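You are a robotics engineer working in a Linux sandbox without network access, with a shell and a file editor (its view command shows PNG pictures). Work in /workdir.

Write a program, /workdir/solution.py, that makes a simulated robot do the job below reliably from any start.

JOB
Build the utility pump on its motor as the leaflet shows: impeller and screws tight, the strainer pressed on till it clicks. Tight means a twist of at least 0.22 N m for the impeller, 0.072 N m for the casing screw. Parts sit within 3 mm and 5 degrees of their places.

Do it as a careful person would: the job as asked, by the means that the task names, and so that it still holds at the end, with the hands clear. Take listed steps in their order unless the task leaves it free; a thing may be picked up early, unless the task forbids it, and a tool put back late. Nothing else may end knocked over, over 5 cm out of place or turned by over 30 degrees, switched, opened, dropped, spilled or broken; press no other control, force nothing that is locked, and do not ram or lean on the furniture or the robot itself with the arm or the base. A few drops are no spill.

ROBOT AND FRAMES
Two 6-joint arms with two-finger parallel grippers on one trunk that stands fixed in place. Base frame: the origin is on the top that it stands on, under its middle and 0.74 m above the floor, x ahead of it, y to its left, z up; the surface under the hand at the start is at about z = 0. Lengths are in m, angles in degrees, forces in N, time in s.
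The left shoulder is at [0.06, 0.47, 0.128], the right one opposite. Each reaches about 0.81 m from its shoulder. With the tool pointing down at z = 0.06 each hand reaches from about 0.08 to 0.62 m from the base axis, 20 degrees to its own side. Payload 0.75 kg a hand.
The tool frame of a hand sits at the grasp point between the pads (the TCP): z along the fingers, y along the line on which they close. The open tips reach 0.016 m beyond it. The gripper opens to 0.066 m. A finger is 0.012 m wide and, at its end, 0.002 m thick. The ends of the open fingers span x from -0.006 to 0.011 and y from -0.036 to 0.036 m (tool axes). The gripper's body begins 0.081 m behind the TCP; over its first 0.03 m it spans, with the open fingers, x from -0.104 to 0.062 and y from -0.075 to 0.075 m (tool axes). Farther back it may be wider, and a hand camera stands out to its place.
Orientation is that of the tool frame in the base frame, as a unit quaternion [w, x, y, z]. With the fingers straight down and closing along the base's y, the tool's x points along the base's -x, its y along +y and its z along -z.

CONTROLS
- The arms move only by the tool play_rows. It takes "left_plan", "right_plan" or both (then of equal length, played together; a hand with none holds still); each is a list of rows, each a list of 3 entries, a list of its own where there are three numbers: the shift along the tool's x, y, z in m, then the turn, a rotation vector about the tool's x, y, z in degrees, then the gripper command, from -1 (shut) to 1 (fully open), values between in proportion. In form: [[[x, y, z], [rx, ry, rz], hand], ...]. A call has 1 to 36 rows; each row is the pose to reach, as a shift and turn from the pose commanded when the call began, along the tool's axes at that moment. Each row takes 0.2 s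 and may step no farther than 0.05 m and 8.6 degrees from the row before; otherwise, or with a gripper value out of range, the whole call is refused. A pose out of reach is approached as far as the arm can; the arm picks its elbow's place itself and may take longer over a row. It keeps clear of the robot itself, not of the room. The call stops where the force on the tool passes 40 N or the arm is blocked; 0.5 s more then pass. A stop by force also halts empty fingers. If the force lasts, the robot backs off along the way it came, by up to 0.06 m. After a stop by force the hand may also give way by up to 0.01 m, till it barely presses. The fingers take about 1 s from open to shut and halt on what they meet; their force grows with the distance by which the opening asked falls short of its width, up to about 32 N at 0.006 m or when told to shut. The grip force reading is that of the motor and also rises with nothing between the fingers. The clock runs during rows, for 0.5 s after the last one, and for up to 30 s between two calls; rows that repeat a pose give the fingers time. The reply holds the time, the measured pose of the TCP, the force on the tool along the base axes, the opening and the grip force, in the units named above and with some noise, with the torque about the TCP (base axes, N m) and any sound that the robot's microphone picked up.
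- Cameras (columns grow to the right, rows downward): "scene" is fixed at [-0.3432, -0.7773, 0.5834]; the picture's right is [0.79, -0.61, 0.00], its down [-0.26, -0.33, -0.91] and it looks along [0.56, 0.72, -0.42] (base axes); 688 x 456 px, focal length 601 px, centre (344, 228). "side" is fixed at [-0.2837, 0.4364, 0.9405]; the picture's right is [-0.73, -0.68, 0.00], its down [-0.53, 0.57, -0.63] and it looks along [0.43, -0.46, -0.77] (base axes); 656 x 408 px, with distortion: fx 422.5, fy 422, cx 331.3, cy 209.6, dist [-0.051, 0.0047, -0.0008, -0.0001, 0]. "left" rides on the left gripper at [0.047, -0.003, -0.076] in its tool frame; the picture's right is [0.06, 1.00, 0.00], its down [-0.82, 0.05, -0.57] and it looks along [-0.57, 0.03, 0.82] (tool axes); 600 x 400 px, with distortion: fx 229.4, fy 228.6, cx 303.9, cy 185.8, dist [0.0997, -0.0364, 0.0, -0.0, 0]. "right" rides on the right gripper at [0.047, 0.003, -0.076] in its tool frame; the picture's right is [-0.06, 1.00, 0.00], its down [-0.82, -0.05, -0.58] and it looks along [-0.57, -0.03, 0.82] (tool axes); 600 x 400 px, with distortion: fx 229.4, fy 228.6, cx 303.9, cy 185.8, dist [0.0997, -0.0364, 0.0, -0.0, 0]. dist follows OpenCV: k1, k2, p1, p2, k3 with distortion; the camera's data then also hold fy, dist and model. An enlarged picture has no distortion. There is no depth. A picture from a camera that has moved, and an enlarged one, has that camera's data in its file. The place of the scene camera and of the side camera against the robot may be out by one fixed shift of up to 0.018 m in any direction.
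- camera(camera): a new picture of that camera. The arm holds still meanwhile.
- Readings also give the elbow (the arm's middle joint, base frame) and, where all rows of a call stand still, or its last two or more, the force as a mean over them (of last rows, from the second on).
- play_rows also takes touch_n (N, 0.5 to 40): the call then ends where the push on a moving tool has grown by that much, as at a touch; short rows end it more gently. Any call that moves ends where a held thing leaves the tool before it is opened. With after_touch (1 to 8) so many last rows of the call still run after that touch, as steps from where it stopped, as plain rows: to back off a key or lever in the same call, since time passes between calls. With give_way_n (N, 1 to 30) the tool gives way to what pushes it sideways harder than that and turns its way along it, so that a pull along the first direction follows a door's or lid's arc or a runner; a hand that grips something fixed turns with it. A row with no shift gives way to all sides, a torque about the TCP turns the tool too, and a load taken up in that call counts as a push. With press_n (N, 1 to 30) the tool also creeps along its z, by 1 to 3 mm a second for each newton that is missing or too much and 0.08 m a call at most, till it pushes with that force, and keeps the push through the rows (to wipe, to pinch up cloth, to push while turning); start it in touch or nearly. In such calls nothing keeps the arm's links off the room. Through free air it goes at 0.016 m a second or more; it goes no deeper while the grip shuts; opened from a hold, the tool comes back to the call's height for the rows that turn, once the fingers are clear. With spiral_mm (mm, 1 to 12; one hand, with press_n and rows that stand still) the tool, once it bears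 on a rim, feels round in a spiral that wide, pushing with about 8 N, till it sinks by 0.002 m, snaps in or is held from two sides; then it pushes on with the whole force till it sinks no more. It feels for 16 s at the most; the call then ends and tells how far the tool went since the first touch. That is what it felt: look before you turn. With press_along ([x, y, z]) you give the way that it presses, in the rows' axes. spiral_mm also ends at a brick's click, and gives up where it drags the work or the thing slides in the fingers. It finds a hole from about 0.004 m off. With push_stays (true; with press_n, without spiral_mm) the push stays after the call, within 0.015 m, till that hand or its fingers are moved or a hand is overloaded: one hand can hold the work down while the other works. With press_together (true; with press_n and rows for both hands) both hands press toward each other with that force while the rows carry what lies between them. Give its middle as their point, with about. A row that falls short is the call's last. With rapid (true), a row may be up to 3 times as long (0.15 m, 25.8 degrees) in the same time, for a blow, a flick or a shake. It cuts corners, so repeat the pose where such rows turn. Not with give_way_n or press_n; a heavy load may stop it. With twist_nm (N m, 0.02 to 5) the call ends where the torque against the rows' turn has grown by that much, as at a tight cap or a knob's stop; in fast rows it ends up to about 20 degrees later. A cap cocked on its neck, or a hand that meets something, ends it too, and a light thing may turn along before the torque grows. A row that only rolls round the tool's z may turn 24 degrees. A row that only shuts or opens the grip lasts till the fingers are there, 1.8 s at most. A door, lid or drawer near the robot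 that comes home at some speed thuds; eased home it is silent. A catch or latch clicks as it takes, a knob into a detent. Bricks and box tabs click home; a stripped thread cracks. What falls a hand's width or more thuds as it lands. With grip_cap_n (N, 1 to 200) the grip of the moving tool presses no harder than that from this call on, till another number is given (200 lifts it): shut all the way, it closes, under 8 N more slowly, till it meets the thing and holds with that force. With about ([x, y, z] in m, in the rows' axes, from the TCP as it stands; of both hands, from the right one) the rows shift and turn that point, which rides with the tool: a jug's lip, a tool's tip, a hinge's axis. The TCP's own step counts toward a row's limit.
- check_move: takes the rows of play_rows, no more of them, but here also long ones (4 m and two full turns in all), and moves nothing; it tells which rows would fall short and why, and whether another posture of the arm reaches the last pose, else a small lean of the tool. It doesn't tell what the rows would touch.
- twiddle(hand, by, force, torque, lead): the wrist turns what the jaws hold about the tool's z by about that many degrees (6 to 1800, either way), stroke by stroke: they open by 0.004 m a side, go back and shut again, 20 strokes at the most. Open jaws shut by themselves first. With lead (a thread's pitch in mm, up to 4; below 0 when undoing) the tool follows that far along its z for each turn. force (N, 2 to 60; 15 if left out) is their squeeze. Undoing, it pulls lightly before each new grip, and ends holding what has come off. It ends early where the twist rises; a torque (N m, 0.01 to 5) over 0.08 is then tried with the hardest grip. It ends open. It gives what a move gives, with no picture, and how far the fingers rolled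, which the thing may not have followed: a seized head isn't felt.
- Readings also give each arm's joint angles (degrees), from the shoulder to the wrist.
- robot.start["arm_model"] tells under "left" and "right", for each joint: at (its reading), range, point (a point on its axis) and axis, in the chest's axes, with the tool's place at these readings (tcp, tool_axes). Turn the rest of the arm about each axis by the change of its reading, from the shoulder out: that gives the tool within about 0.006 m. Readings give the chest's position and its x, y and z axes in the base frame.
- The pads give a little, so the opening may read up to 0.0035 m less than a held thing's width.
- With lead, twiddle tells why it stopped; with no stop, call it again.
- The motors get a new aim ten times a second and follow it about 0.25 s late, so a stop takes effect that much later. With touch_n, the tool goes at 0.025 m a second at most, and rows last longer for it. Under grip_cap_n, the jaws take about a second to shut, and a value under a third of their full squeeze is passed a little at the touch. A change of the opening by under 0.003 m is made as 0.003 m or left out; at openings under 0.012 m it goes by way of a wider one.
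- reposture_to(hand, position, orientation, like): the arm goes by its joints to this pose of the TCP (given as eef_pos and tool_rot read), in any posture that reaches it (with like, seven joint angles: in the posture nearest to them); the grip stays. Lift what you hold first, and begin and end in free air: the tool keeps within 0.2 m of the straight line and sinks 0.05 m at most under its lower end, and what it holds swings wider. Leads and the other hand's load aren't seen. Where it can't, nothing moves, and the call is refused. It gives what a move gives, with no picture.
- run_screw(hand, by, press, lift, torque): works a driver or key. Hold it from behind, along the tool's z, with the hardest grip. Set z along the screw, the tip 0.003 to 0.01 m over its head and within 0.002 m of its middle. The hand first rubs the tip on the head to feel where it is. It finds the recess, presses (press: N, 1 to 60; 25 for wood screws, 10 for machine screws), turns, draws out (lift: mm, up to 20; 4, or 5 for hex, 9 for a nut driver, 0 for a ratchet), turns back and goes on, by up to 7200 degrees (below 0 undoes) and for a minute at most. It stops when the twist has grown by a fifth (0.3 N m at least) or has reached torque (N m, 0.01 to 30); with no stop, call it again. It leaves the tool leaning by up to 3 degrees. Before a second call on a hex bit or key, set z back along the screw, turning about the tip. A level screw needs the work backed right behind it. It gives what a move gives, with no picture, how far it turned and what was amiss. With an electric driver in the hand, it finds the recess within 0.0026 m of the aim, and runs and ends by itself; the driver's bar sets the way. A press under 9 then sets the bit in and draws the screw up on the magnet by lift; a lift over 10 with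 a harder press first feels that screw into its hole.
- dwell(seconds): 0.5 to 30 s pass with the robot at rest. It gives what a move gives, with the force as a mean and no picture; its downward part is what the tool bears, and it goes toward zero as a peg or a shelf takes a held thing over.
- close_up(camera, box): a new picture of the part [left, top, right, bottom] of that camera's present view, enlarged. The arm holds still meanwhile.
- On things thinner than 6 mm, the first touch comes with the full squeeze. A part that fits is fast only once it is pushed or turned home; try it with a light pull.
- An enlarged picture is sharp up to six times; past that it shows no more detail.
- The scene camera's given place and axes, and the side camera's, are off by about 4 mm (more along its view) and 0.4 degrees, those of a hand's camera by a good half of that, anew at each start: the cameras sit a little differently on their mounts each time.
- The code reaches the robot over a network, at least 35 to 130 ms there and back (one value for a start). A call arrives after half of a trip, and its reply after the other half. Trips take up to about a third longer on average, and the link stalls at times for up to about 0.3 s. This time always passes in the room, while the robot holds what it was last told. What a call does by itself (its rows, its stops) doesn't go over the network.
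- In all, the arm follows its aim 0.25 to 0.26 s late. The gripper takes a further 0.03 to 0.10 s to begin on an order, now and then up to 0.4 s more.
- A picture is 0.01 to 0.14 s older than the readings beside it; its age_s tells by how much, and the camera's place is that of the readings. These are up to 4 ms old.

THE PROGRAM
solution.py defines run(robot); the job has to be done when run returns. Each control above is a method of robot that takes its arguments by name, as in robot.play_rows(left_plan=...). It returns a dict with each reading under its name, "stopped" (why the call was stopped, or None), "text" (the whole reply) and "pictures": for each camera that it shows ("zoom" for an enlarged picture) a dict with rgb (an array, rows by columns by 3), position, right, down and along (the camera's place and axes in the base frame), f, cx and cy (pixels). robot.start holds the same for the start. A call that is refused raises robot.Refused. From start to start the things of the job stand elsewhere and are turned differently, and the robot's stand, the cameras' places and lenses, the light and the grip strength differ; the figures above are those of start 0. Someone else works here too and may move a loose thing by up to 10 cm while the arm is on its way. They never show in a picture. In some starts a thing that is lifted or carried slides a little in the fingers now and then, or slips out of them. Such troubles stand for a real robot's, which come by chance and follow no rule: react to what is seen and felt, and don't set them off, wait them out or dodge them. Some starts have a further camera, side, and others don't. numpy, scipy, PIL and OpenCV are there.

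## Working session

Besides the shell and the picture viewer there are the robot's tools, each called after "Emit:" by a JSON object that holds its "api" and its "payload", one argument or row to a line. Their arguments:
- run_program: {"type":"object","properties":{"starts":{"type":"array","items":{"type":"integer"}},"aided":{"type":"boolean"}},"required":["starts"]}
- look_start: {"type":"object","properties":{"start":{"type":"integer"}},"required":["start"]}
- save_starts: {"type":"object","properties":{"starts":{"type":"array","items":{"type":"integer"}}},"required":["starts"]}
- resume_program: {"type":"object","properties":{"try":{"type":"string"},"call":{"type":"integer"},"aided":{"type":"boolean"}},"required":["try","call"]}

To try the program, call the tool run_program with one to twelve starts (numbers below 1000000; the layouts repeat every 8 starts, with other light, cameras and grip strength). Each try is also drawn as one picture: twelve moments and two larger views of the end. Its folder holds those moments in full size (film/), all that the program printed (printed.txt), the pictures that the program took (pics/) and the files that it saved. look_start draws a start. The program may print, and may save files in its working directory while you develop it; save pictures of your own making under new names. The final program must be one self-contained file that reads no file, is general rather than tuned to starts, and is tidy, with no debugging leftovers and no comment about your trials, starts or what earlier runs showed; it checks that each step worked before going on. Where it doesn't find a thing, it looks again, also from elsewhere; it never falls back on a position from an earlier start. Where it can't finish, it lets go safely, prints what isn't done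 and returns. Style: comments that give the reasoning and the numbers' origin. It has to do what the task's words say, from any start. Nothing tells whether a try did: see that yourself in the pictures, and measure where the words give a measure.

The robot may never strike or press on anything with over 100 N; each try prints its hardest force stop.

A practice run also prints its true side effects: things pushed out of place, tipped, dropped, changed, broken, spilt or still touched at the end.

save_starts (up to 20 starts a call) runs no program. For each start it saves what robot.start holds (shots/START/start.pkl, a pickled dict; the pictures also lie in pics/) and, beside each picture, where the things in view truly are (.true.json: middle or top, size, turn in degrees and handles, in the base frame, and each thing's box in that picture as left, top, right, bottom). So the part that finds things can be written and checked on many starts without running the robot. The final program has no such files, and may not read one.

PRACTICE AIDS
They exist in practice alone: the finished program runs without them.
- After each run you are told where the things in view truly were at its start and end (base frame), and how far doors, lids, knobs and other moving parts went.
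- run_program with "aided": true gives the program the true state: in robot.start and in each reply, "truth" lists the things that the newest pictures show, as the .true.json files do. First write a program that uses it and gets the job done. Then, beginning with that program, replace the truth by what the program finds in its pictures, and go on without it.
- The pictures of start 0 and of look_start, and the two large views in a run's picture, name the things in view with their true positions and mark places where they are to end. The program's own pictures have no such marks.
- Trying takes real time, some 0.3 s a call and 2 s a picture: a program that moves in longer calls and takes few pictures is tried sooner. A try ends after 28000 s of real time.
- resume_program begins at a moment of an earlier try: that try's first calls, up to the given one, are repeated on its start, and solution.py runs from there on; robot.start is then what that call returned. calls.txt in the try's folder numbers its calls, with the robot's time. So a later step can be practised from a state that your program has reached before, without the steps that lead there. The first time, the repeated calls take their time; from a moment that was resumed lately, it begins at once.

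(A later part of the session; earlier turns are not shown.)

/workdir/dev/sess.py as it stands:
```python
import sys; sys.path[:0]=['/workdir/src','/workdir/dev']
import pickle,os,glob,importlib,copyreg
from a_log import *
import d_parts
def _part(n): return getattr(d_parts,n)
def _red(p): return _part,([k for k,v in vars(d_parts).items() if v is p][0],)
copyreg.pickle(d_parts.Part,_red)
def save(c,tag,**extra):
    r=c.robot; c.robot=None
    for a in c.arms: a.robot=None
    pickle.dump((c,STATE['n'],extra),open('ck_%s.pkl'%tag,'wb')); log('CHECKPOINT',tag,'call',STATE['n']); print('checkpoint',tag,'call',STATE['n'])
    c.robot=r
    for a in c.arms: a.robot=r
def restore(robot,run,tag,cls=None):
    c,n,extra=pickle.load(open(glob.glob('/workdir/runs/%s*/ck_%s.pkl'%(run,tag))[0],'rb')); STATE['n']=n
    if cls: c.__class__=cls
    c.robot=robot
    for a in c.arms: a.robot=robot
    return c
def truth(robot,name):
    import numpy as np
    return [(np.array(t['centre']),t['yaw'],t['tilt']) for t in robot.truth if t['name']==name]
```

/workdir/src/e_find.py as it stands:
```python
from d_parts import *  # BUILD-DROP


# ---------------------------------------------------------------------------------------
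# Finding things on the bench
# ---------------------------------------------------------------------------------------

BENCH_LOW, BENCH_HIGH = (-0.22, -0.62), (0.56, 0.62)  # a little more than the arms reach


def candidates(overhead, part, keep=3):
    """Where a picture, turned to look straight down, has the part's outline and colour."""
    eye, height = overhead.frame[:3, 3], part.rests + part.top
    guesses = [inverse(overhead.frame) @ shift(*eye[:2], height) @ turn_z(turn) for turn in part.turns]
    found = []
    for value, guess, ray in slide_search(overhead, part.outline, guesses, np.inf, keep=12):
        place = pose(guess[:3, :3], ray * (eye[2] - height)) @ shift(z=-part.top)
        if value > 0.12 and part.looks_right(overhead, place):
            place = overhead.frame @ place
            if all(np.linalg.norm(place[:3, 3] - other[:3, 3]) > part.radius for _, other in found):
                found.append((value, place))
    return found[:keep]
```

Emit:
{"api": "run_program", "payload": {
  "starts": [15],
  "aided": true
}}

```text
start 15: the program crashed; ended at 0 s after 2 calls; force stops 0; side effects: none; picture: runs/014_start15/film.png
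truly, at the start (base frame, m): seal seat middle [0.036, 0.229, 0.005], turned -107.0 degrees; shaft seal middle [-0.038, 0.166, 0.006], turned -94.0 degrees; casing gasket middle [0.231, 0.377, 0.016], turned -128.0 degrees; volute casing middle [0.281, -0.207, 0.025], turned -89.0 degrees; impeller middle [0.257, 0.225, 0.006], turned -76.0 degrees; casing screw middle [0.017, -0.115, 0.029], turned -76.0 degrees; casing screw middle [0.037, -0.193, 0.029], turned -76.0 degrees; inlet strainer middle [0.228, -0.396, 0.012], turned -61.0 degrees; leaflet middle [0.476, 0.14, 0.133], turned -79.0 degrees; gasket rest middle [0.231, 0.377, 0.007], turned -128.0 degrees; stubby screwdriver middle [0.05, -0.284, 0.054], turned 83.0 degrees; driver holder middle [0.052, -0.287, 0.018], turned -87.0 degrees
truly, at the end (base frame, m): seal seat middle [0.036, 0.229, 0.005], turned -107.0 degrees; shaft seal middle [-0.038, 0.166, 0.006], turned -94.0 degrees; casing gasket middle [0.231, 0.377, 0.016], turned -128.0 degrees; volute casing middle [0.281, -0.207, 0.025], turned -89.0 degrees; impeller middle [0.257, 0.225, 0.006], turned -76.0 degrees; casing screw middle [0.017, -0.115, 0.029], turned -76.0 degrees; casing screw middle [0.037, -0.193, 0.029], turned -76.0 degrees; inlet strainer middle [0.228, -0.396, 0.012], turned -61.0 degrees; leaflet middle [0.476, 0.14, 0.133], turned -79.0 degrees; gasket rest middle [0.231, 0.377, 0.007], turned -128.0 degrees; stubby screwdriver middle [0.05, -0.284, 0.054], turned 83.0 degrees; driver holder middle [0.052, -0.287, 0.018], turned -87.0 degrees
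Traceback (most recent call last):
  File "solution.py", line 11, in run
    c.find_motor(L); c.calibrate(L); c.travel(L,[hand_pose((0.22,0.3,0.25),-45)])
    ~~~~~~~~~~~~^^^
  File "/workdir/src/f_cell.py", line 163, in find_motor
    self.travel(arm, [arm.view(target, 0.29, heading, 0, 18)])
    ~~~~~~~~~~~^^^^^^^^^^^^^^^^^^^^^^^^^^^^^^^^^^^^^^^^^^^^^^^
  File "/workdir/src/f_cell.py", line 95, in travel
    way = self.route(arm, goal, without)
  File "/workdir/src/f_cell.py", line 72, in route
    ways.append(([ways[-3][0][0], arm.within_reach(corner), ways[-3][0][-2], goal],
                                                            ~~~~~~~~~~~^^^^
IndexError: list index out of range
```

```bash
cd /workdir; r=$(ls -d runs/* | tail -1); echo $r; grep -v calibration $r/log.txt | cut -c1-200
```

```text
runs/014_start15
```

```bash
cd /workdir; wc -l src/*.py dev/*.py solution.py; cat solution.py; cat src/a_geom.py src/a_log.py
```

```text
   81 src/a_geom.py
   32 src/a_log.py
  259 src/b_vision.py
  365 src/c_arm.py
   96 src/d_parts.py
   22 src/e_find.py
  198 src/f_cell.py
   34 src/g_hands.py
   22 dev/dbg.py
   81 dev/geo.py
    9 dev/kept.py
   22 dev/sess.py
   12 dev/sheet.py
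    7 dev/ss.py
   11 dev/t1.py
   22 dev/t10.py
   17 dev/t11.py
   14 dev/t12.py
   31 dev/t13.py
    5 dev/t14.py
   30 dev/t2.py
   25 dev/t3.py
   31 dev/t4.py
   32 dev/t5.py
   31 dev/t6.py
   19 dev/t7.py
   47 dev/t8.py
   28 dev/t9.py
   50 dev/x0.py
   60 dev/x1.py
   45 solution.py
 1738 total
import sys; sys.path[:0]=['/workdir/src','/workdir/dev']
from g_hands import *
from sess import *
NAMES={SEAT:'seal seat',SEAL:'shaft seal',IMPELLER:'impeller',GASKET:'casing gasket',CASING:'volute casing',STRAINER:'inlet strainer',DRIVER:'stubby screwdriver'}
def run(robot):
    robot=Spy(robot); c=Hands(robot); L,R=c.arms
    for p,n in NAMES.items():
        P,yaw,_=truth(robot,n)[0]; c.places[p]=shift(P[0],P[1],p.rests)@turn_z(yaw+90)
    c.places[HOLDER]=shift(0.027,-0.154,0)@turn_z(-76)
    for a in c.arms: c.read_fingers(a)
    c.find_motor(L); c.calibrate(L); c.travel(L,[hand_pose((0.22,0.3,0.25),-45)])
    c.calibrate(R); c.travel(R,[hand_pose((0.22,-0.3,0.25),45)])
    save(c,'cal')
    a=L
    for part,foot in ((SEAT,0),(SEAL,0.010)):
        P=c.places[part][:3,3]; out=c.outward(a,P)
        a.grip=2*(2*part.radius+0.024)/OPENING-1
        gs=[grip_pose(P+UP*0.003,out+h,0) for h in HEADINGS]
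        k=c.travel(a,[shift(z=0.04)@g for g in gs],without=(part,)); h=out+HEADINGS[k]
        seen=c.locate(a,part.shape,c.places[part],0.05,0.02); P=seen.place[:3,3]; log(P*1000)
        g=grip_pose(P+UP*0.003,h,0)
        a.land(shift(z=0.011)@g,within=0.001)
        seen=c.locate(a,part.shape,upright(seen.place),0.04); P=seen.place[:3,3]; log(P*1000)
        g=grip_pose(P+UP*0.003,h,0)
        a.sink_to(g[2,3]); log('at grasp',gap(g,a.tool)[:3]*1000,a.force)
        a.open_to(0); log('shut',a.opening,a.reply['left_gripper_force'],gap(g,a.tool)[:3]*1000,a.force)
        held=inverse(a.tool)@upright(seen.place); held[1,3]=0
        a.rise(0.03)
        seen=c.locate(a,part.shape,a.tool@held,0.035,0.004,(0.002,0.001,0.002,2,2,.1)); held=inverse(a.tool)@seen.place; log('held',held[:3,3]*1000,held[:3,2])
        c.loads[a.name]=(part,held); del c.places[part]
        M=c.motor[:3,3]; out=c.outward(a,M)
        def over(z):
            T=hand_pose((0,0,0),out,0); T[:3,3]=c.motor[:3,3]+UP*z-carry(T,held[:3,3]); return T
        c.travel(a,[over(0.05)]); c.read_motor(a)
        a.land(over(SHAFT_TOP+0.004),held[:3,3],0.0006); c.read_motor(a)
        seen=c.locate(a,part.shape,a.tool@held,0.035,0.004,(0.002,0.001,0.002,2,2,.1)); log('part over motor',(inverse(c.motor)@seen.place)[:3,3]*1000)
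        for i in range(16):
            a.sink(0.0025); p=(inverse(c.motor)@a.tool@held)[:3,3]; log('sink',p*1000,a.force)
            if i==0: F0=a.force[2]
            if a.force[2]-F0>12: break
        c.locate(a,part.shape,a.tool@held,0.05,0.004,(0.002,0.001,0.002,2,2,.1))
        a.open_to(2*part.radius+0.012); del c.loads[a.name]; a.rise(0.04); c.read_motor(a)
        seen=c.locate(a,part.shape,c.motor@shift(z=foot),0.05); log('placed',(inverse(c.motor)@seen.place)[:3,3]*1000,truth(robot,NAMES[part]))
        c.built.append((part.shape,shift(z=foot)))
    save(c,'seals')
import cv2
import numpy as np
from scipy.spatial.transform import Rotation

MM = 0.001
UP = np.array([0.0, 0.0, 1.0])


# ---------------------------------------------------------------------------------------
# Poses are 4 x 4 matrices, lengths are in m and angles in degrees unless said otherwise.
# ---------------------------------------------------------------------------------------

def pose(rotation=None, position=(0, 0, 0)):
    result = np.eye(4)
    if rotation is not None:
        result[:3, :3] = rotation
    result[:3, 3] = position
    return result


def shift(x=0.0, y=0.0, z=0.0):
    return pose(None, (x, y, z))


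def spin(vector):
    """The rotation matrix of a rotation vector in radians."""
    return cv2.Rodrigues(np.asarray(vector, float))[0]


def spin_vector(rotation):
    return Rotation.from_matrix(rotation).as_rotvec()


def turn_z(degrees):
    return pose(spin(UP * np.radians(degrees)))


def inverse(frame):
    return pose(frame[:3, :3].T, -frame[:3, :3].T @ frame[:3, 3])


def carry(frame, points):
    return np.asarray(points) @ frame[:3, :3].T + frame[:3, 3]


def nudge(frame, step):
    """The frame shifted by step[:3] and turned by step[3:] (radians), in its own axes."""
    return frame @ pose(spin(step[3:]), step[:3])


def gap(frame, other):
    """The step with which nudge() takes frame to other."""
    between = inverse(frame) @ other
    return np.r_[between[:3, 3], spin_vector(between[:3, :3])]


def unit(vector):
    return vector / np.linalg.norm(vector, axis=-1, keepdims=True)


def wrap(degrees, period=360.0):
    return (degrees + period / 2) % period - period / 2


def bearing(vector):
    return float(np.degrees(np.arctan2(vector[1], vector[0])))


def angle_between(a, b):
    return float(np.degrees(np.arctan2(np.linalg.norm(np.cross(a, b)), np.dot(a, b))))


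def swing(a, b):
    """The smallest rotation that takes direction a to direction b."""
    axis = np.cross(a, b)
    return spin(axis / max(np.linalg.norm(axis), 1e-12) * np.radians(angle_between(a, b)))


def polar(radius, degrees, z=0.0):
    angle = np.radians(degrees)
    return np.array([radius * np.cos(angle), radius * np.sin(angle), z])
import os, sys, time, pickle, numpy as np, cv2
np.set_printoptions(precision=2, suppress=True, linewidth=220)
STATE = dict(n=0, robot=None, t0=time.time(), pics=0)
def log(*a):
    with open(STATE.get('file', 'log.txt'), 'a') as f: print('[%d %.0fs]' % (STATE['n'], STATE.get('t', 0)), *a, file=f)
def remarks(r):
    return [l for l in r['text'].split('\n') if l and not l.startswith(('left_', 'right_', 'chest', 't:', 'left joints', 'right joints'))]
class Spy:
    """counts calls"""
    def __init__(s, robot):
        s.r = robot; s.start = robot.start; s.Refused = robot.Refused; s.truth = robot.start.get('truth'); STATE['robot'] = s
    def __getattr__(s, k):
        f = getattr(s.r, k)
        def g(**kw):
            r = f(**kw); STATE['n'] += 1
            if 't' in r: STATE['t'] = r['t']
            if r.get('truth'): s.truth = r['truth']
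            if k not in ('close_up', 'camera') and remarks(r) and remarks(r) != ['every row is in reach']: log(k, remarks(r))
            return r
        return g
def keep_picture(arm, picture):
    picture.number = STATE['n']
    os.makedirs('kept', exist_ok=True)
    pickle.dump(dict(hand=arm.name, joints=picture.joints, frame=picture.frame, mount=arm.mount, opening=arm.opening, f=picture.f, centre=picture.centre,
                     values=arm.calibration.values.copy(), png=cv2.imencode('.png', picture.rgb)[1], masked=np.packbits(picture.masked)), open('kept/%04d.pkl' % STATE['n'], 'wb'))
def show(picture, items, tag=''):
    from dbg import draw
    os.makedirs('seen', exist_ok=True)
    im = np.ascontiguousarray(draw(picture, items, flip=True))
    cv2.putText(im, '%s %s' % (getattr(picture, 'number', ''), tag), (5, 18), 0, 0.55, (255, 0, 255), 2)
    STATE['pics'] += 1
    cv2.imwrite('seen/%04d_%03d.jpg' % (getattr(picture, 'number', 0), STATE['pics']), im[..., ::-1], [1, 90])
```

```bash
cd /workdir; cat src/c_arm.py
```

```text
from b_vision import *  # BUILD-DROP


class Trouble(Exception):
    """A step has not worked, in a way that the caller may be able to put right."""


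# ---------------------------------------------------------------------------------------
# Kinematics and calibration
# ---------------------------------------------------------------------------------------

LIVE = [0, 1, 3, 4, 5, 6]  # an arm lists seven joints, but the third has no range
OPENING = 66 * MM
TIPS = 16 * MM  # how far the finger tips reach beyond the TCP


def hand_pose(position, heading, lean=0.0):
    """Fingers down, leaning forward toward `heading`, which is the way the camera looks."""
    down = np.diag([-1.0, 1.0, -1.0]) @ spin([0, -np.radians(lean), 0])
    return pose(turn_z(heading)[:3, :3] @ down, position)


class Chain:
    """An arm's kinematics, from the robot's own model. Joint angles are in radians."""

    def __init__(self, start, name):
        model = start["arm_model"][name]
        chest = pose(np.array(start["chest axes"]).T, start["chest position"])
        self.rest = np.radians(model["at"])[LIVE]
        self.limits = np.radians(model["range"])[LIVE]
        self.points = carry(chest, np.array(model["point"])[LIVE])
        self.axes = unit(np.array(model["axis"])[LIVE] @ chest[:3, :3].T)
        axes = Rotation.from_matrix(np.array(model["tool_axes"]).T).as_matrix()
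        self.tool = chest @ pose(axes, model["tcp"])
        self.shoulder = self.points[1]

    def walk(self, joints):
        """The tool's pose, and how each joint moves it along and about its own axes."""
        frame, points, axes = np.eye(4), [], []
        for point, axis, angle in zip(self.points, self.axes, joints - self.rest):
            points.append(carry(frame, point))
            axes.append(frame[:3, :3] @ axis)
            turn = spin(axis * angle)
            frame = frame @ pose(turn, point - turn @ point)
        frame = frame @ self.tool
        sweeps = np.cross(axes, frame[:3, 3] - np.array(points))
        return frame, np.vstack([(sweeps @ frame[:3, :3]).T, (axes @ frame[:3, :3]).T])

    def forward(self, joints):
        return self.walk(joints)[0]

    def solve(self, goal, joints=None):
        """Joint angles for a pose, near the given ones or else elbow up; None if too far."""
        if joints is None:
            swung = bearing(goal[:3, 3] - self.shoulder) - bearing(self.tool[:3, 3] - self.shoulder)
            joints = self.rest + np.radians([wrap(swung) * self.axes[0, 2], 0, 0, 0, 0, 0])
            frame, moves = self.walk(joints)
            joints[5] += np.radians(bearing(goal[:3, 0] @ frame[:3, :3])) * moves[5, 5]
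            joints[5] = wrap(joints[5], 2 * np.pi)
        for _ in range(20):
            frame, moves = self.walk(joints)
            miss = gap(frame, goal)
            if np.abs(miss).max() < 1e-6:
                return joints
            step = np.linalg.solve(moves.T @ moves + 1e-6 * np.eye(6), moves.T @ miss)
            joints = joints + step * min(1, 0.4 / np.abs(step).max())
        return None

    def room(self, joints):
        """Degrees left to the nearest joint limit. The elbow is straight at 11 degrees,
        where the arm loses a direction, so 28 counts as its limit."""
        if joints is None:
            return -180.0
        left = np.degrees(np.r_[joints - self.limits[:, 0], self.limits[:, 1] - joints])
        return float(min(left.min(), np.degrees(joints[2]) - 28))


class Calibration:
    """A Kalman filter for what the readings leave out.

    Each arm has 18 errors: its base (6), its joints' zeros (6) and its camera's mount (6).
    The last four values are the motor's place and turn. The motor is fixed and upright, so
    every picture of it is a measurement, and both arms come to share one frame.
    """

    def __init__(self):
        # The spreads are those that the robot's description gives for these errors.
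        arm = np.r_[[4 * MM] * 3, np.radians([0.5] * 3), np.radians([1, 1.5, 1.5, 3, 3, 4]),
                    2 * MM, 2 * MM, 4 * MM, np.radians([0.3] * 3)]
        self.values = np.zeros(40)
        self.doubt = np.diag(np.r_[arm, arm, 1.0, 1.0, 1e-6, 1.0] ** 2)

    def motor(self, values=None):
        x, y, z, turn = (self.values if values is None else values)[36:]
        return pose(spin(UP * turn), (x, y, z))

    def place_motor(self, place):
        self.values[36:] = *place[:3, 3], np.radians(bearing(place[:3, 0]))
        self.doubt[36:], self.doubt[:, 36:] = 0, 0
        self.doubt[36:, 36:] = np.diag([0.02, 0.02, 1e-6, 0.1]) ** 2

    def loosen(self, first, degrees):
        """Lets an arm's joint zeros drift, as they do with posture and load."""
        joints = np.arange(first + 6, first + 12)
        self.doubt[joints, joints] += np.radians(degrees) ** 2

    def update(self, predict, seen, first, floor):
        """Takes in a fit that `predict(values)` should have foreseen, unless it is so far
        off that it must be a false one. `floor` is the error that no fit gets below."""
        noise = np.linalg.inv(seen.weight) + np.diag(floor ** 2)
        values = self.values
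        for _ in range(3):
            foreseen = predict(values)
            slopes = np.zeros((6, 40))
            for index in (*range(first, first + 18), 36, 37, 39):
                slopes[:, index] = gap(foreseen, predict(values + 1e-5 * np.eye(40)[index])) / 1e-5
            surprise = gap(foreseen, seen.place) + slopes @ (values - self.values)
            scatter = np.linalg.inv(slopes @ self.doubt @ slopes.T + noise)
            gain = self.doubt @ slopes.T @ scatter
            values = self.values + gain @ surprise
        log("calibration", first, "surprise %.1f" % (surprise @ scatter @ surprise), surprise[:3] / MM, np.degrees(surprise[3:]))  # BUILD-DROP
        if surprise @ scatter @ surprise > 60:
            return False
        self.values, self.doubt = values, self.doubt - gain @ slopes @ self.doubt
        return True


# ---------------------------------------------------------------------------------------
# An arm with its hand and camera
# ---------------------------------------------------------------------------------------

def finger_shape(opening):
    """The edges of both fingers near their tips, as triangulated from the hand cameras."""
    edges = np.array([[(8.8, 0, 16), (-0.8, -0.15, 15.7)],
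                      [(-1.6, 0, 14.7), (-19.6, 5.0, -33.6)],
                      [(8.7, 1.9, 15), (13.5, 14.05, -10.6)]]) + (0, opening / MM / 2, 0)
    return Shape(lines=np.r_[edges, edges * (1, -1, 1)])


# What a finger hides from its own camera (mm, y from the pad), drawn a little too large.
FINGER_COVER = np.array([(9, 0, 16), (-1, 0, 16), (-27, 7, -55), (-60, 20, -90), (-60, 200, -90),
                         (15.5, 200, -20), (15.5, 18.5, -20), (9, 2, 16)])


class Arm:
    """Poses given to an arm are true ones; it turns them into what its readings would be."""

    def __init__(self, robot, name, calibration):
        self.robot, self.name, self.calibration = robot, name, calibration
        self.first = 0 if name == "left" else 18
        self.chain = Chain(robot.start, name)
        self.lens = robot.start["pictures"][name]
        self.given_mount = inverse(self.chain.tool) @ Picture(self.lens).frame
        self.grip = 1.0
        self.note(robot.start)
        # The robot doesn't tell where it aims, so that is kept here, in joint angles, along
        # with how far the aim has to lead a joint against its sag and friction.
        self.aim = self.joints.copy()
        self.lead = np.zeros(6)

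    # ----- where it is

    def note(self, reply):
        self.reply = reply
        w, x, y, z = reply[self.name + "_tool_rot"]
        read = pose(Rotation.from_quat([x, y, z, w]).as_matrix(), reply[self.name + "_eef_pos"])
        listed = np.radians(reply[self.name + "_joint angles"])[LIVE]
        solved = self.chain.solve(read, listed)  # finer than the listed 0.1 degrees
        self.joints = listed if solved is None else solved
        self.opening = reply[self.name + "_grip_width"]
        self.force = np.array(reply.get(self.name + "_mean force", reply[self.name + "_ft_force"]))
        self.torque = np.array(reply[self.name + "_torque"])

    def errors(self, values=None):
        own = (self.calibration.values if values is None else values)[self.first:self.first + 18]
        base = nudge(shift(*self.chain.shoulder), own[:6]) @ shift(*-self.chain.shoulder)
        return base, own[6:12], nudge(self.given_mount, own[12:])

    def tool_at(self, joints, values=None):
        base, zeros, _ = self.errors(values)
        return base @ self.chain.forward(joints + zeros)

    def camera_at(self, joints, values=None):
        return self.tool_at(joints, values) @ self.errors(values)[2]

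    @property
    def tool(self):
        return self.tool_at(self.joints)

    @property
    def mount(self):
        return self.errors()[2]

    def joints_for(self, goal, near=None):
        base, zeros, _ = self.errors()
        solved = self.chain.solve(inverse(base) @ goal, None if near is None else near + zeros)
        return None if solved is None else solved - zeros

    def room(self, goal):
        return self.chain.room(self.joints_for(goal))

    def within_reach(self, goal):
        """A waypoint, drawn in toward the shoulder as far as the arm needs."""
        inward = unit((self.chain.shoulder - goal[:3, 3]) * (1, 1, 0))
        for drawn in np.arange(0, 0.2, 0.02):
            if self.room(shift(*inward * drawn) @ goal) > 1:
                return shift(*inward * drawn) @ goal
        return goal

    # ----- moving

    def rows(self, aims, grip):
        start = self.chain.forward(self.aim)
        steps = [gap(start, self.chain.forward(aim)) for aim in aims]
        return [[step[:3].tolist(), np.degrees(step[3:]).tolist(), grip] for step in steps]

    def play(self, aims, grip=None, **options):
        """Runs through a list of aims, with more rows put in wherever a step is too long."""
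        self.grip = self.grip if grip is None else float(np.clip(grip, -1, 1))
        path, last = [], self.aim
        for aim in aims:
            step = gap(self.chain.forward(last), self.chain.forward(aim))
            count = int(max(np.linalg.norm(step[:3]) / 0.042, np.degrees(np.linalg.norm(step[3:])) / 7.8)) + 1
            path += [last + (aim - last) * (i + 1) / count for i in range(count)]
            last = aim
        for first in range(0, len(path), 36):
            piece = path[first:first + 36]
            self.note(self.robot.play_rows(**{self.name + "_plan": self.rows(piece, self.grip)}, **options))
            self.aim = piece[-1]
            if self.reply["stopped"] or np.abs(self.aim - self.joints).max() > np.radians(4):
                log("STOPPED", self.reply["stopped"], np.degrees(self.aim - self.joints), remarks(self.reply))  # BUILD-DROP
                # After a stop, or a pose that it could not reach, the robot aims where it is.
                self.aim = self.joints.copy()
                return False
        return True

    def would_reach(self, path):
        """Asks the robot whether it would meet itself, or its mast, along a path."""
        picked = path[::-1][::len(path) // 36 + 1][::-1]
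        try:
            reply = self.robot.check_move(**{self.name + "_plan": self.rows([q + self.lead for q in picked], self.grip)})
        except self.robot.Refused:
            return False
        return "fall short" not in reply["text"]

    def line(self, goal, start=None):
        """Joint angles along the straight way to a pose, or None if that leaves the reach."""
        start = self.aim - self.lead if start is None else start
        end = self.joints_for(goal)
        if self.chain.room(end) < 0:
            return None
        origin, path = self.tool_at(start)[:3, 3], []
        count = int(max(np.linalg.norm(goal[:3, 3] - origin) / 0.036,
                        np.degrees(np.linalg.norm(gap(self.tool_at(start), goal)[3:])) / 7)) + 1
        for share in np.arange(1, count + 1) / count:
            between = start + (end - start) * share
            here = pose(self.tool_at(between)[:3, :3], origin + (goal[:3, 3] - origin) * share)
            path.append(self.joints_for(here, between))
            if self.chain.room(path[-1]) < min(-4, self.chain.room(start) - 2):
                return None
        return path

    def go(self, *goals, grip=None):
        """Goes straight from pose to pose, to within some millimetres."""
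        path = [self.aim - self.lead]
        for goal in goals:
            leg = self.line(goal, path[-1])
            if leg is None:
                raise Trouble(f"the {self.name} arm can't reach {goal[:3, 3].round(2)}")
            if np.abs(leg[-1] - path[-1]).max() > 1e-3 or len(path) == 1:
                path += leg
        if not self.play([joints + self.lead for joints in path[1:] + path[-1:]], grip):
            raise Trouble(f"the {self.name} arm was stopped on its way")

    def sinking(self, joints):
        """The joints' change that lowers the tool by one metre, to first order."""
        frame, moves = self.chain.walk(joints + self.errors()[1])
        return np.linalg.solve(moves, np.r_[-frame[2, :3], 0, 0, 0])

    def land(self, goal, point=(0, 0, 0), within=0.5 * MM, tries=6):
        """Brings a point of the hand over its place in `goal` despite the joints' friction.

        Friction holds each joint up to 0.6 degrees short of its aim, but alike each time
        if it comes from the same side. So the hand comes in from above, the way it will go
        on, and does so again with the aim moved by what it missed. Gives the sideways miss.
        """
        joints = self.joints_for(goal)
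        if self.chain.room(joints) < 0:
            raise Trouble(f"the {self.name} arm can't reach {goal[:3, 3].round(2)}")
        run_up = self.sinking(joints) * 12 * MM + np.radians([0.9, 0, 0, 0.7, 0, 1.0])
        # The robot re-solves its joints only for a change of about 1 mm; a roll forces it to.
        roll = np.radians([0, 0, 0, 0, 0, 3])
        for attempt in range(tries):
            aim = joints + self.lead
            if not self.play([aim - run_up * a - roll * b for a, b in
                              ((1, 1), (1, 1), (0.35, 0.75), (0.17, 0.5), (0.06, 0.25), (0, 0))]):
                raise Trouble(f"the {self.name} arm was stopped on its way")
            miss = carry(self.tool, point) - carry(goal, point)
            turn = np.degrees(np.linalg.norm(gap(goal, self.tool)[3:]))
            log("  land", miss / MM, "%.2f" % turn, np.degrees(self.lead))  # BUILD-DROP
            if np.hypot(*miss[:2]) < within * (1 + 0.15 * attempt) and abs(miss[2]) < 1.5 * MM and turn < 0.7:
                break
            self.lead = self.lead + (joints - self.joints) * (1.0 if np.linalg.norm(miss) > 1.5 * MM else 0.6)
        return np.hypot(*miss[:2])

    def sink(self, depth, pace=2.5 * MM, **options):
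        """Moves the aim straight down (or up) from where it is."""
        count = int(abs(depth) / pace) + 1
        aims = [self.aim]
        for _ in range(count):
            aims.append(aims[-1] + self.sinking(aims[-1] - self.lead) * depth / count)
        return self.play(aims[1:], **options)

    def sink_to(self, height, point=(0, 0, 0), within=0.6 * MM, **options):
        """Lowers a point of the hand to a height, in free air. The last bit is read first."""
        for short in (1.2 * MM, 0, 0):
            left = carry(self.tool, point)[2] - height
            if left > within + short:
                self.sink(left - short, 5 * MM, **options)

    def rise(self, height):
        """Goes straight up. The first few millimetres only take up the joints' friction."""
        self.sink(-height - 4 * MM, 12 * MM)

    def open_to(self, opening, **options):
        self.play([self.aim] * 2, 2 * opening / OPENING - 1, **options)

    # ----- looking

    def view(self, target, distance, heading, lean=0.0, tilt=12.0):
        """The hand's pose from which the camera sees a point past the finger tips. It is
        `tilt` degrees from the camera's axis toward the tool's; the tips are at 8."""
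        result = hand_pose((0, 0, 0), heading, lean)
        sight = result[:3, :3] @ self.mount[:3, :3] @ spin([np.radians(tilt), 0, 0])[:, 2]
        result[:3, 3] = target - sight * distance - result[:3, :3] @ self.mount[:3, 3]
        return result

    def snap(self, target=None, size=None):
        """An enlarged picture that takes in `size` metres round a point, or the whole view."""
        height, width = np.shape(self.lens["rgb"])[:2]
        box = [0, 0, width, height]
        if target is not None:
            here = carry(inverse(self.camera_at(self.joints)), target)
            flat = here[:2] / max(here[2], 0.02)
            k1, k2 = self.lens.get("dist", (0, 0))[:2]
            bent = flat * (1 + k1 * min(flat @ flat, 2) + k2 * min(flat @ flat, 2) ** 2)
            half = np.array([1.5, 1]) * np.clip(self.lens["f"] * size / 2 / max(here[2], 0.02), height / 12, height / 2)
            middle = np.clip((self.lens["cx"], self.lens["cy"]) + self.lens["f"] * bent, half, (width, height) - half)
            box = np.rint(np.r_[middle - half, middle + half]).astype(int).tolist()
        picture = Picture(self.robot.close_up(camera=self.name, box=box)["pictures"]["zoom"])
        picture.joints = self.chain.solve(picture.frame @ inverse(self.given_mount), self.joints)
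        self.joints = picture.joints
        picture.frame = self.camera_at(picture.joints)
        self.mask_fingers(picture)
        keep_picture(self, picture)  # BUILD-DROP
        return picture

    def mask_fingers(self, picture):
        picture.masked[:] = 0
        for side in (1, -1):
            corners = (FINGER_COVER * MM + (0, self.opening / 2, 0)) * (1, side, 1)
            pixels = picture.pixel(carry(inverse(self.mount), corners))
            cv2.fillPoly(picture.masked, [np.rint(pixels).astype(np.int32)], 1)
        margin = 2 * int(2 + picture.f / 200) + 1
        picture.masked = cv2.dilate(picture.masked, np.ones((margin, margin), np.uint8))
```

```bash
cd /workdir; cat src/f_cell.py src/g_hands.py
```

```text
from e_find import *  # BUILD-DROP


# ---------------------------------------------------------------------------------------
# The work place: what is where, and how to get about in it
# ---------------------------------------------------------------------------------------

def hand_points(opening):
    """Points on the hand's hull in the tool's frame. The body is the box that the robot's
    description gives; the fingers are (z, least x, most x, y beyond the pad)."""
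    points = [(x, side * (opening / MM / 2 + y), z) for side in (1, -1)
              for z, low, high, out in ((16, -1, 9, 2), (-10, -11, 14, 14), (-30, -19, 17, 38), (-55, -25, 20, 42))
              for x in (low, high) for y in (0, out)]
    points += [(x, y, z) for x in (-104, -62, -20, 20, 62) for y in (-75, -38, 0, 38, 75) for z in (-81, -130)]
    return np.array(points) * MM


class Cell:
    def __init__(self, robot):
        self.robot = robot
        self.calibration = Calibration()
        self.arms = [Arm(robot, name, self.calibration) for name in ("left", "right")]
        self.homes = {arm.name: arm.tool for arm in self.arms}
        self.places = {}  # part: its pose on the bench, as last seen
        self.built = []  # (shape, its pose in the motor's frame)
        self.loads = {}  # arm's name: (part, its pose in the tool's frame)
        self.built_top = SHAFT_TOP

    @property
    def motor(self):
        return self.calibration.motor()

    # ----- getting about

    def obstacles(self, without=()):
        """What stands on the bench, as upright cylinders (x, y, radius, top)."""
        rows = []
        if MOTOR_TOP in self.places and MOTOR_TOP not in without:
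            # The motor with what is built on it, the jig's blocks, and its plate.
            rows += [(*self.motor[:2, 3], radius, top) for radius, top in
                     ((0.07, FLANGE_HEIGHT + self.built_top), (0.09, 0.055), (0.125, 0.014))]
        for part, place in self.places.items():
            if part is HOLDER and part not in without:
                rows += [(*(place @ hole)[:2, 3], 0.028, 0.056) for hole in HOLDER_HOLES]
            elif part not in (MOTOR_TOP, *without):
                rows.append((*place[:2, 3], part.bulk, part.rests + part.height))
        return np.reshape(rows, (-1, 4))

    def clearance(self, arm, poses, opening=None, without=()):
        """The least distance from the hand and its load to anything on the bench."""
        points = hand_points(arm.opening if opening is None else opening)
        if arm.name in self.loads:
            part, held = self.loads[arm.name]
            points = np.r_[points, carry(held, [polar(part.bulk, degrees) for degrees in range(0, 360, 30)])]
        points = np.concatenate([carry(place, points) for place in poses])
        rows = self.obstacles(without)
        beside = np.linalg.norm(points[:, None, :2] - rows[:, :2], axis=2) - rows[:, 2]
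        return float(np.min(np.maximum(beside, points[:, 2:] - rows[:, 3]), initial=1.0))

    def route(self, arm, goal, without=()):
        """The lowest way to a pose, straight or up, across and down, that keeps 15 mm from
        everything (or as much as its ends do) and on which the robot doesn't meet itself."""
        start = arm.tool
        ends = [min(self.clearance(arm, [end], without=without) - 2 * MM, 15 * MM) for end in (start, goal)]
        ways = [([goal], [max(ends)])]
        for height in np.arange(min(start[2, 3], goal[2, 3]) + 0.02, 0.33, 0.025):
            corners = [arm.within_reach(shift(z=max(0, height - end[2, 3])) @ end) for end in (start, goal)]
            ways.append(([*corners, goal], [ends[0], 15 * MM, ends[1]]))
        # The mast stands at the origin, so a detour ahead of it may be the only way.
        for ahead in (0.16, 0.24):
            corner = pose(goal[:3, :3], (ahead, (start[1, 3] + goal[1, 3]) / 2, 0.24))
            ways.append(([ways[-3][0][0], arm.within_reach(corner), ways[-3][0][-2], goal],
                         [ends[0], 15 * MM, 15 * MM, ends[1]]))
        asked = 0
        for corners, needs in ways:
            path = [arm.joints]
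            for corner, needed in zip(corners, needs):
                leg = arm.line(corner, path[-1])
                if leg is None or (len(leg) > 1 and self.clearance(
                        arm, [arm.tool_at(joints) for joints in leg], without=without) < needed):
                    break
                path += leg
            else:
                # Low ways that differ by a little would all meet the robot alike.
                asked += 1
                if (asked == 1 or asked % 3 == 0 or len(corners) > 3) and arm.would_reach(path[1:]):
                    return corners
        return None

    def travel(self, arm, goals, grip=None, without=()):
        """Goes to the first of several poses that can be reached, and tells which it was."""
        for index, goal in enumerate(goals):
            if arm.room(goal) < 2 or self.clearance(arm, [goal], without=without) < 5 * MM:
                continue
            way = self.route(arm, goal, without)
            if way:
                arm.go(*way, grip=grip)
                return index
        raise Trouble(f"the {arm.name} arm finds no clear way")

    def outward(self, arm, point):
        """The heading from an arm's shoulder to a point, at which its wrist isn't rolled."""
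        return bearing(point - arm.chain.shoulder)

    # ----- calibrating

    def read_fingers(self, arm):
        """Measures how the camera sits on the hand from where the finger tips show."""
        picture = arm.snap(carry(arm.tool, (0, 0, 5 * MM)), 0.065)
        picture.masked[:] = 0
        shape = finger_shape(arm.opening)
        seen = spot(picture, shape, inverse(arm.mount), 8 * MM, (4 * MM,) * 3 + (0.3,) * 3,
                    scales=np.arange(0.9, 1.11, 0.02), level=False)
        show(picture, [(shape, seen.place)], "fingers %.2f" % seen.score)  # BUILD-DROP
        floor = np.r_[[0.3 * MM] * 3, np.radians([1.0] * 3)]
        return seen.score > 0.55 and self.calibration.update(
            lambda values: inverse(arm.errors(values)[2]), seen, arm.first, floor)

    def screens(self, arm, picture):
        """What may hide the motor in a picture: the parts on it, and the hand's load."""
        hiders = [(shape, self.motor @ place) for shape, place in self.built]
        if arm.name in self.loads:
            part, held = self.loads[arm.name]
            hiders.append((part.shape, arm.tool_at(picture.joints) @ held))
        return [(shape, inverse(picture.frame) @ place) for shape, place in hiders]

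    def read_motor(self, arm, reach=8 * MM, drift=0.05, picture=None):
        """Takes a picture of the motor and corrects the calibration by it."""
        picture = picture or arm.snap(self.motor[:3, 3], 0.125)
        screens = self.screens(arm, picture)
        rough = reach > 10 * MM
        seen = spot(picture, MOTOR, inverse(picture.frame) @ self.motor, reach,
                    (0.02,) * 3 + (5, 5, 8) if rough else (0.004,) * 3 + (1, 1, 1.5),
                    (-8, -4, 0, 4, 8) if rough else (0,),
                    np.arange(0.92, 1.09, 0.02) if rough else (0.99, 1, 1.01), screens, level=False)
        show(picture, [(MOTOR, seen.place, screens)], "motor %.2f %d" % (seen.score, seen.count))  # BUILD-DROP
        if seen.score < 0.4 or seen.count < 100:
            return False
        self.calibration.loosen(arm.first, drift)
        good = self.calibration.update(
            lambda values: inverse(arm.camera_at(picture.joints, values)) @ self.calibration.motor(values),
            seen, arm.first, np.r_[[0.15 * MM] * 3, np.radians([0.35, 0.35, 0.15])])
        picture.frame = arm.camera_at(picture.joints)
        return good

    def motor_turn(self, picture, place):
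        """Turns a fit of the motor's rings until its ears lie on edges."""
        field = cv2.GaussianBlur(picture.edge_field(1.2), (0, 0), 1.5)
        sums = []
        for turn in range(0, 360, 2):
            _, pixels, normals, _ = picture.outline(MOTOR_EARS, place @ turn_z(turn), 3)
            columns, rows = np.rint(pixels).astype(int).T
            doubled = np.c_[normals[:, 0] ** 2 - normals[:, 1] ** 2, 2 * normals.prod(1)]
            sums.append(np.sum(field[rows, columns] * doubled) / (len(pixels) + 20))
        return place @ turn_z(2 * np.argmax(sums))

    def find_motor(self, arm):
        """Looks along the middle of the bench until the motor shows with all its ears."""
        rings_only = round_shape([(0, 54.45), (8.95, 39.35), (8.95, 41.4), (1.9, 15.35), (1.9, 12.05)])
        for x, y in ((0.16, 0.05), (0.24, 0.1), (0.14, -0.06), (0.14, 0.18), (0.28, -0.04)):
            target = np.array([x, y, FLANGE_HEIGHT])
            heading = self.outward(arm, target)
            self.travel(arm, [arm.view(target, 0.29, heading, 0, 18)])
            for _, rough in candidates(arm.snap().overhead(1 * MM, BENCH_LOW, BENCH_HIGH), MOTOR_TOP, 2):
                if np.linalg.norm(rough[:3, 3] - target) > 0.2:
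                    continue
                self.travel(arm, [arm.view(rough[:3, 3], far, heading, 0, 20) for far in (0.29, 0.27)])
                picture = arm.snap(rough[:3, 3], 0.17)
                wide = (0.02,) * 3 + (5, 5, 0.1)
                seen = spot(picture, rings_only, inverse(picture.frame) @ rough, 0.04, wide,
                            scales=np.arange(0.92, 1.09, 0.02), level=False)
                seen = fit(picture, MOTOR, self.motor_turn(picture, seen.place), wide[:5] + (3,))
                show(picture, [(MOTOR, seen.place)], "find motor %.2f" % seen.score)  # BUILD-DROP
                if seen.score > 0.45:
                    self.calibration.place_motor(picture.frame @ seen.place)
                    self.calibration.values[38] = FLANGE_HEIGHT
                    self.places[MOTOR_TOP] = self.motor
                    if self.read_motor(arm, 0.03, picture=picture):
                        return
        raise Trouble("the motor is nowhere to be seen")

    def calibrate(self, arm):
        """Views the motor from postures unlike enough to tell the joints' errors apart."""
        good = 0
        for distance, turn, lean in ((0.26, 0, 0), (0.24, -60, 0), (0.2, -30, 20), (0.24, 0, 30), (0.2, 30, 20),
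                                     (0.24, 60, 0), (0.18, 0, 5), (0.24, 30, 0), (0.24, -30, 0), (0.28, 0, 15)):
            middle = self.motor[:3, 3]
            heading = self.outward(arm, middle) + turn
            try:
                self.travel(arm, [arm.view(middle, distance, heading, lean + more, 17) for more in (0, 10, 20)])
            except Trouble:
                continue
            good += self.read_motor(arm, 0.03 if good < 3 else 0.012)
            if good == 7:
                break
        log(arm.name, "errors", self.calibration.values[arm.first:arm.first + 18] * np.r_[[1e3] * 3, [57.3] * 9, [1e3] * 3, [57.3] * 3], "motor", self.calibration.values[36:] * [1e3, 1e3, 1e3, 57.3])  # BUILD-DROP
        if good < 4:
            raise Trouble(f"the {arm.name} hand's camera can't make out the motor")
from f_cell import *  # BUILD-DROP


# ---------------------------------------------------------------------------------------
# Taking and placing
# ---------------------------------------------------------------------------------------

PAD = np.array([3.5, 0, 12]) * MM  # the middle of the pads' last 8 mm, in the tool's frame
TIP_CORNERS = np.array([(8.8, 0, 16), (-0.8, 0, 15.7)]) * MM
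HEADINGS = sorted(range(-135, 136, 15), key=abs)


def grip_pose(point, heading, lean, pad=PAD):
    """The hand with its pads on the upright line through a point, and its tips at its height."""
    result = hand_pose((0, 0, 0), heading, lean)
    result[:3, 3] = point - np.r_[carry(result, pad)[:2], carry(result, TIP_CORNERS)[:, 2].min()]
    return result


def upright(place):
    return shift(*place[:3, 3]) @ turn_z(bearing(place[:3, 0]))


class Hands(Cell):
    def locate(self, arm, shape, guess, size, reach=10 * MM, spread=(0.005, 0.005, 0.003, 0.5, 0.5, 0.1),
               turns=(0,), screens=(), picture=None, middle=0.0):
        """Fits a shape near its guessed pose in a close picture; the fit's place is in the world."""
        picture = picture or arm.snap(carry(guess, (0, 0, middle)), size)
        screens = [(hider, inverse(picture.frame) @ place) for hider, place in screens]
        seen = spot(picture, shape, inverse(picture.frame) @ guess, reach, spread, turns, (0.98, 1, 1.02), screens)
        show(picture, [(shape, seen.place, screens)], "%.2f %d" % (seen.score, seen.count))  # BUILD-DROP
        seen.place, seen.picture = picture.frame @ seen.place, picture
        log("  locate %.2f %d" % (seen.score, seen.count), gap(guess, seen.place)[:3] / MM, np.degrees(gap(guess, seen.place)[3:]))  # BUILD-DROP
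        return seen
```

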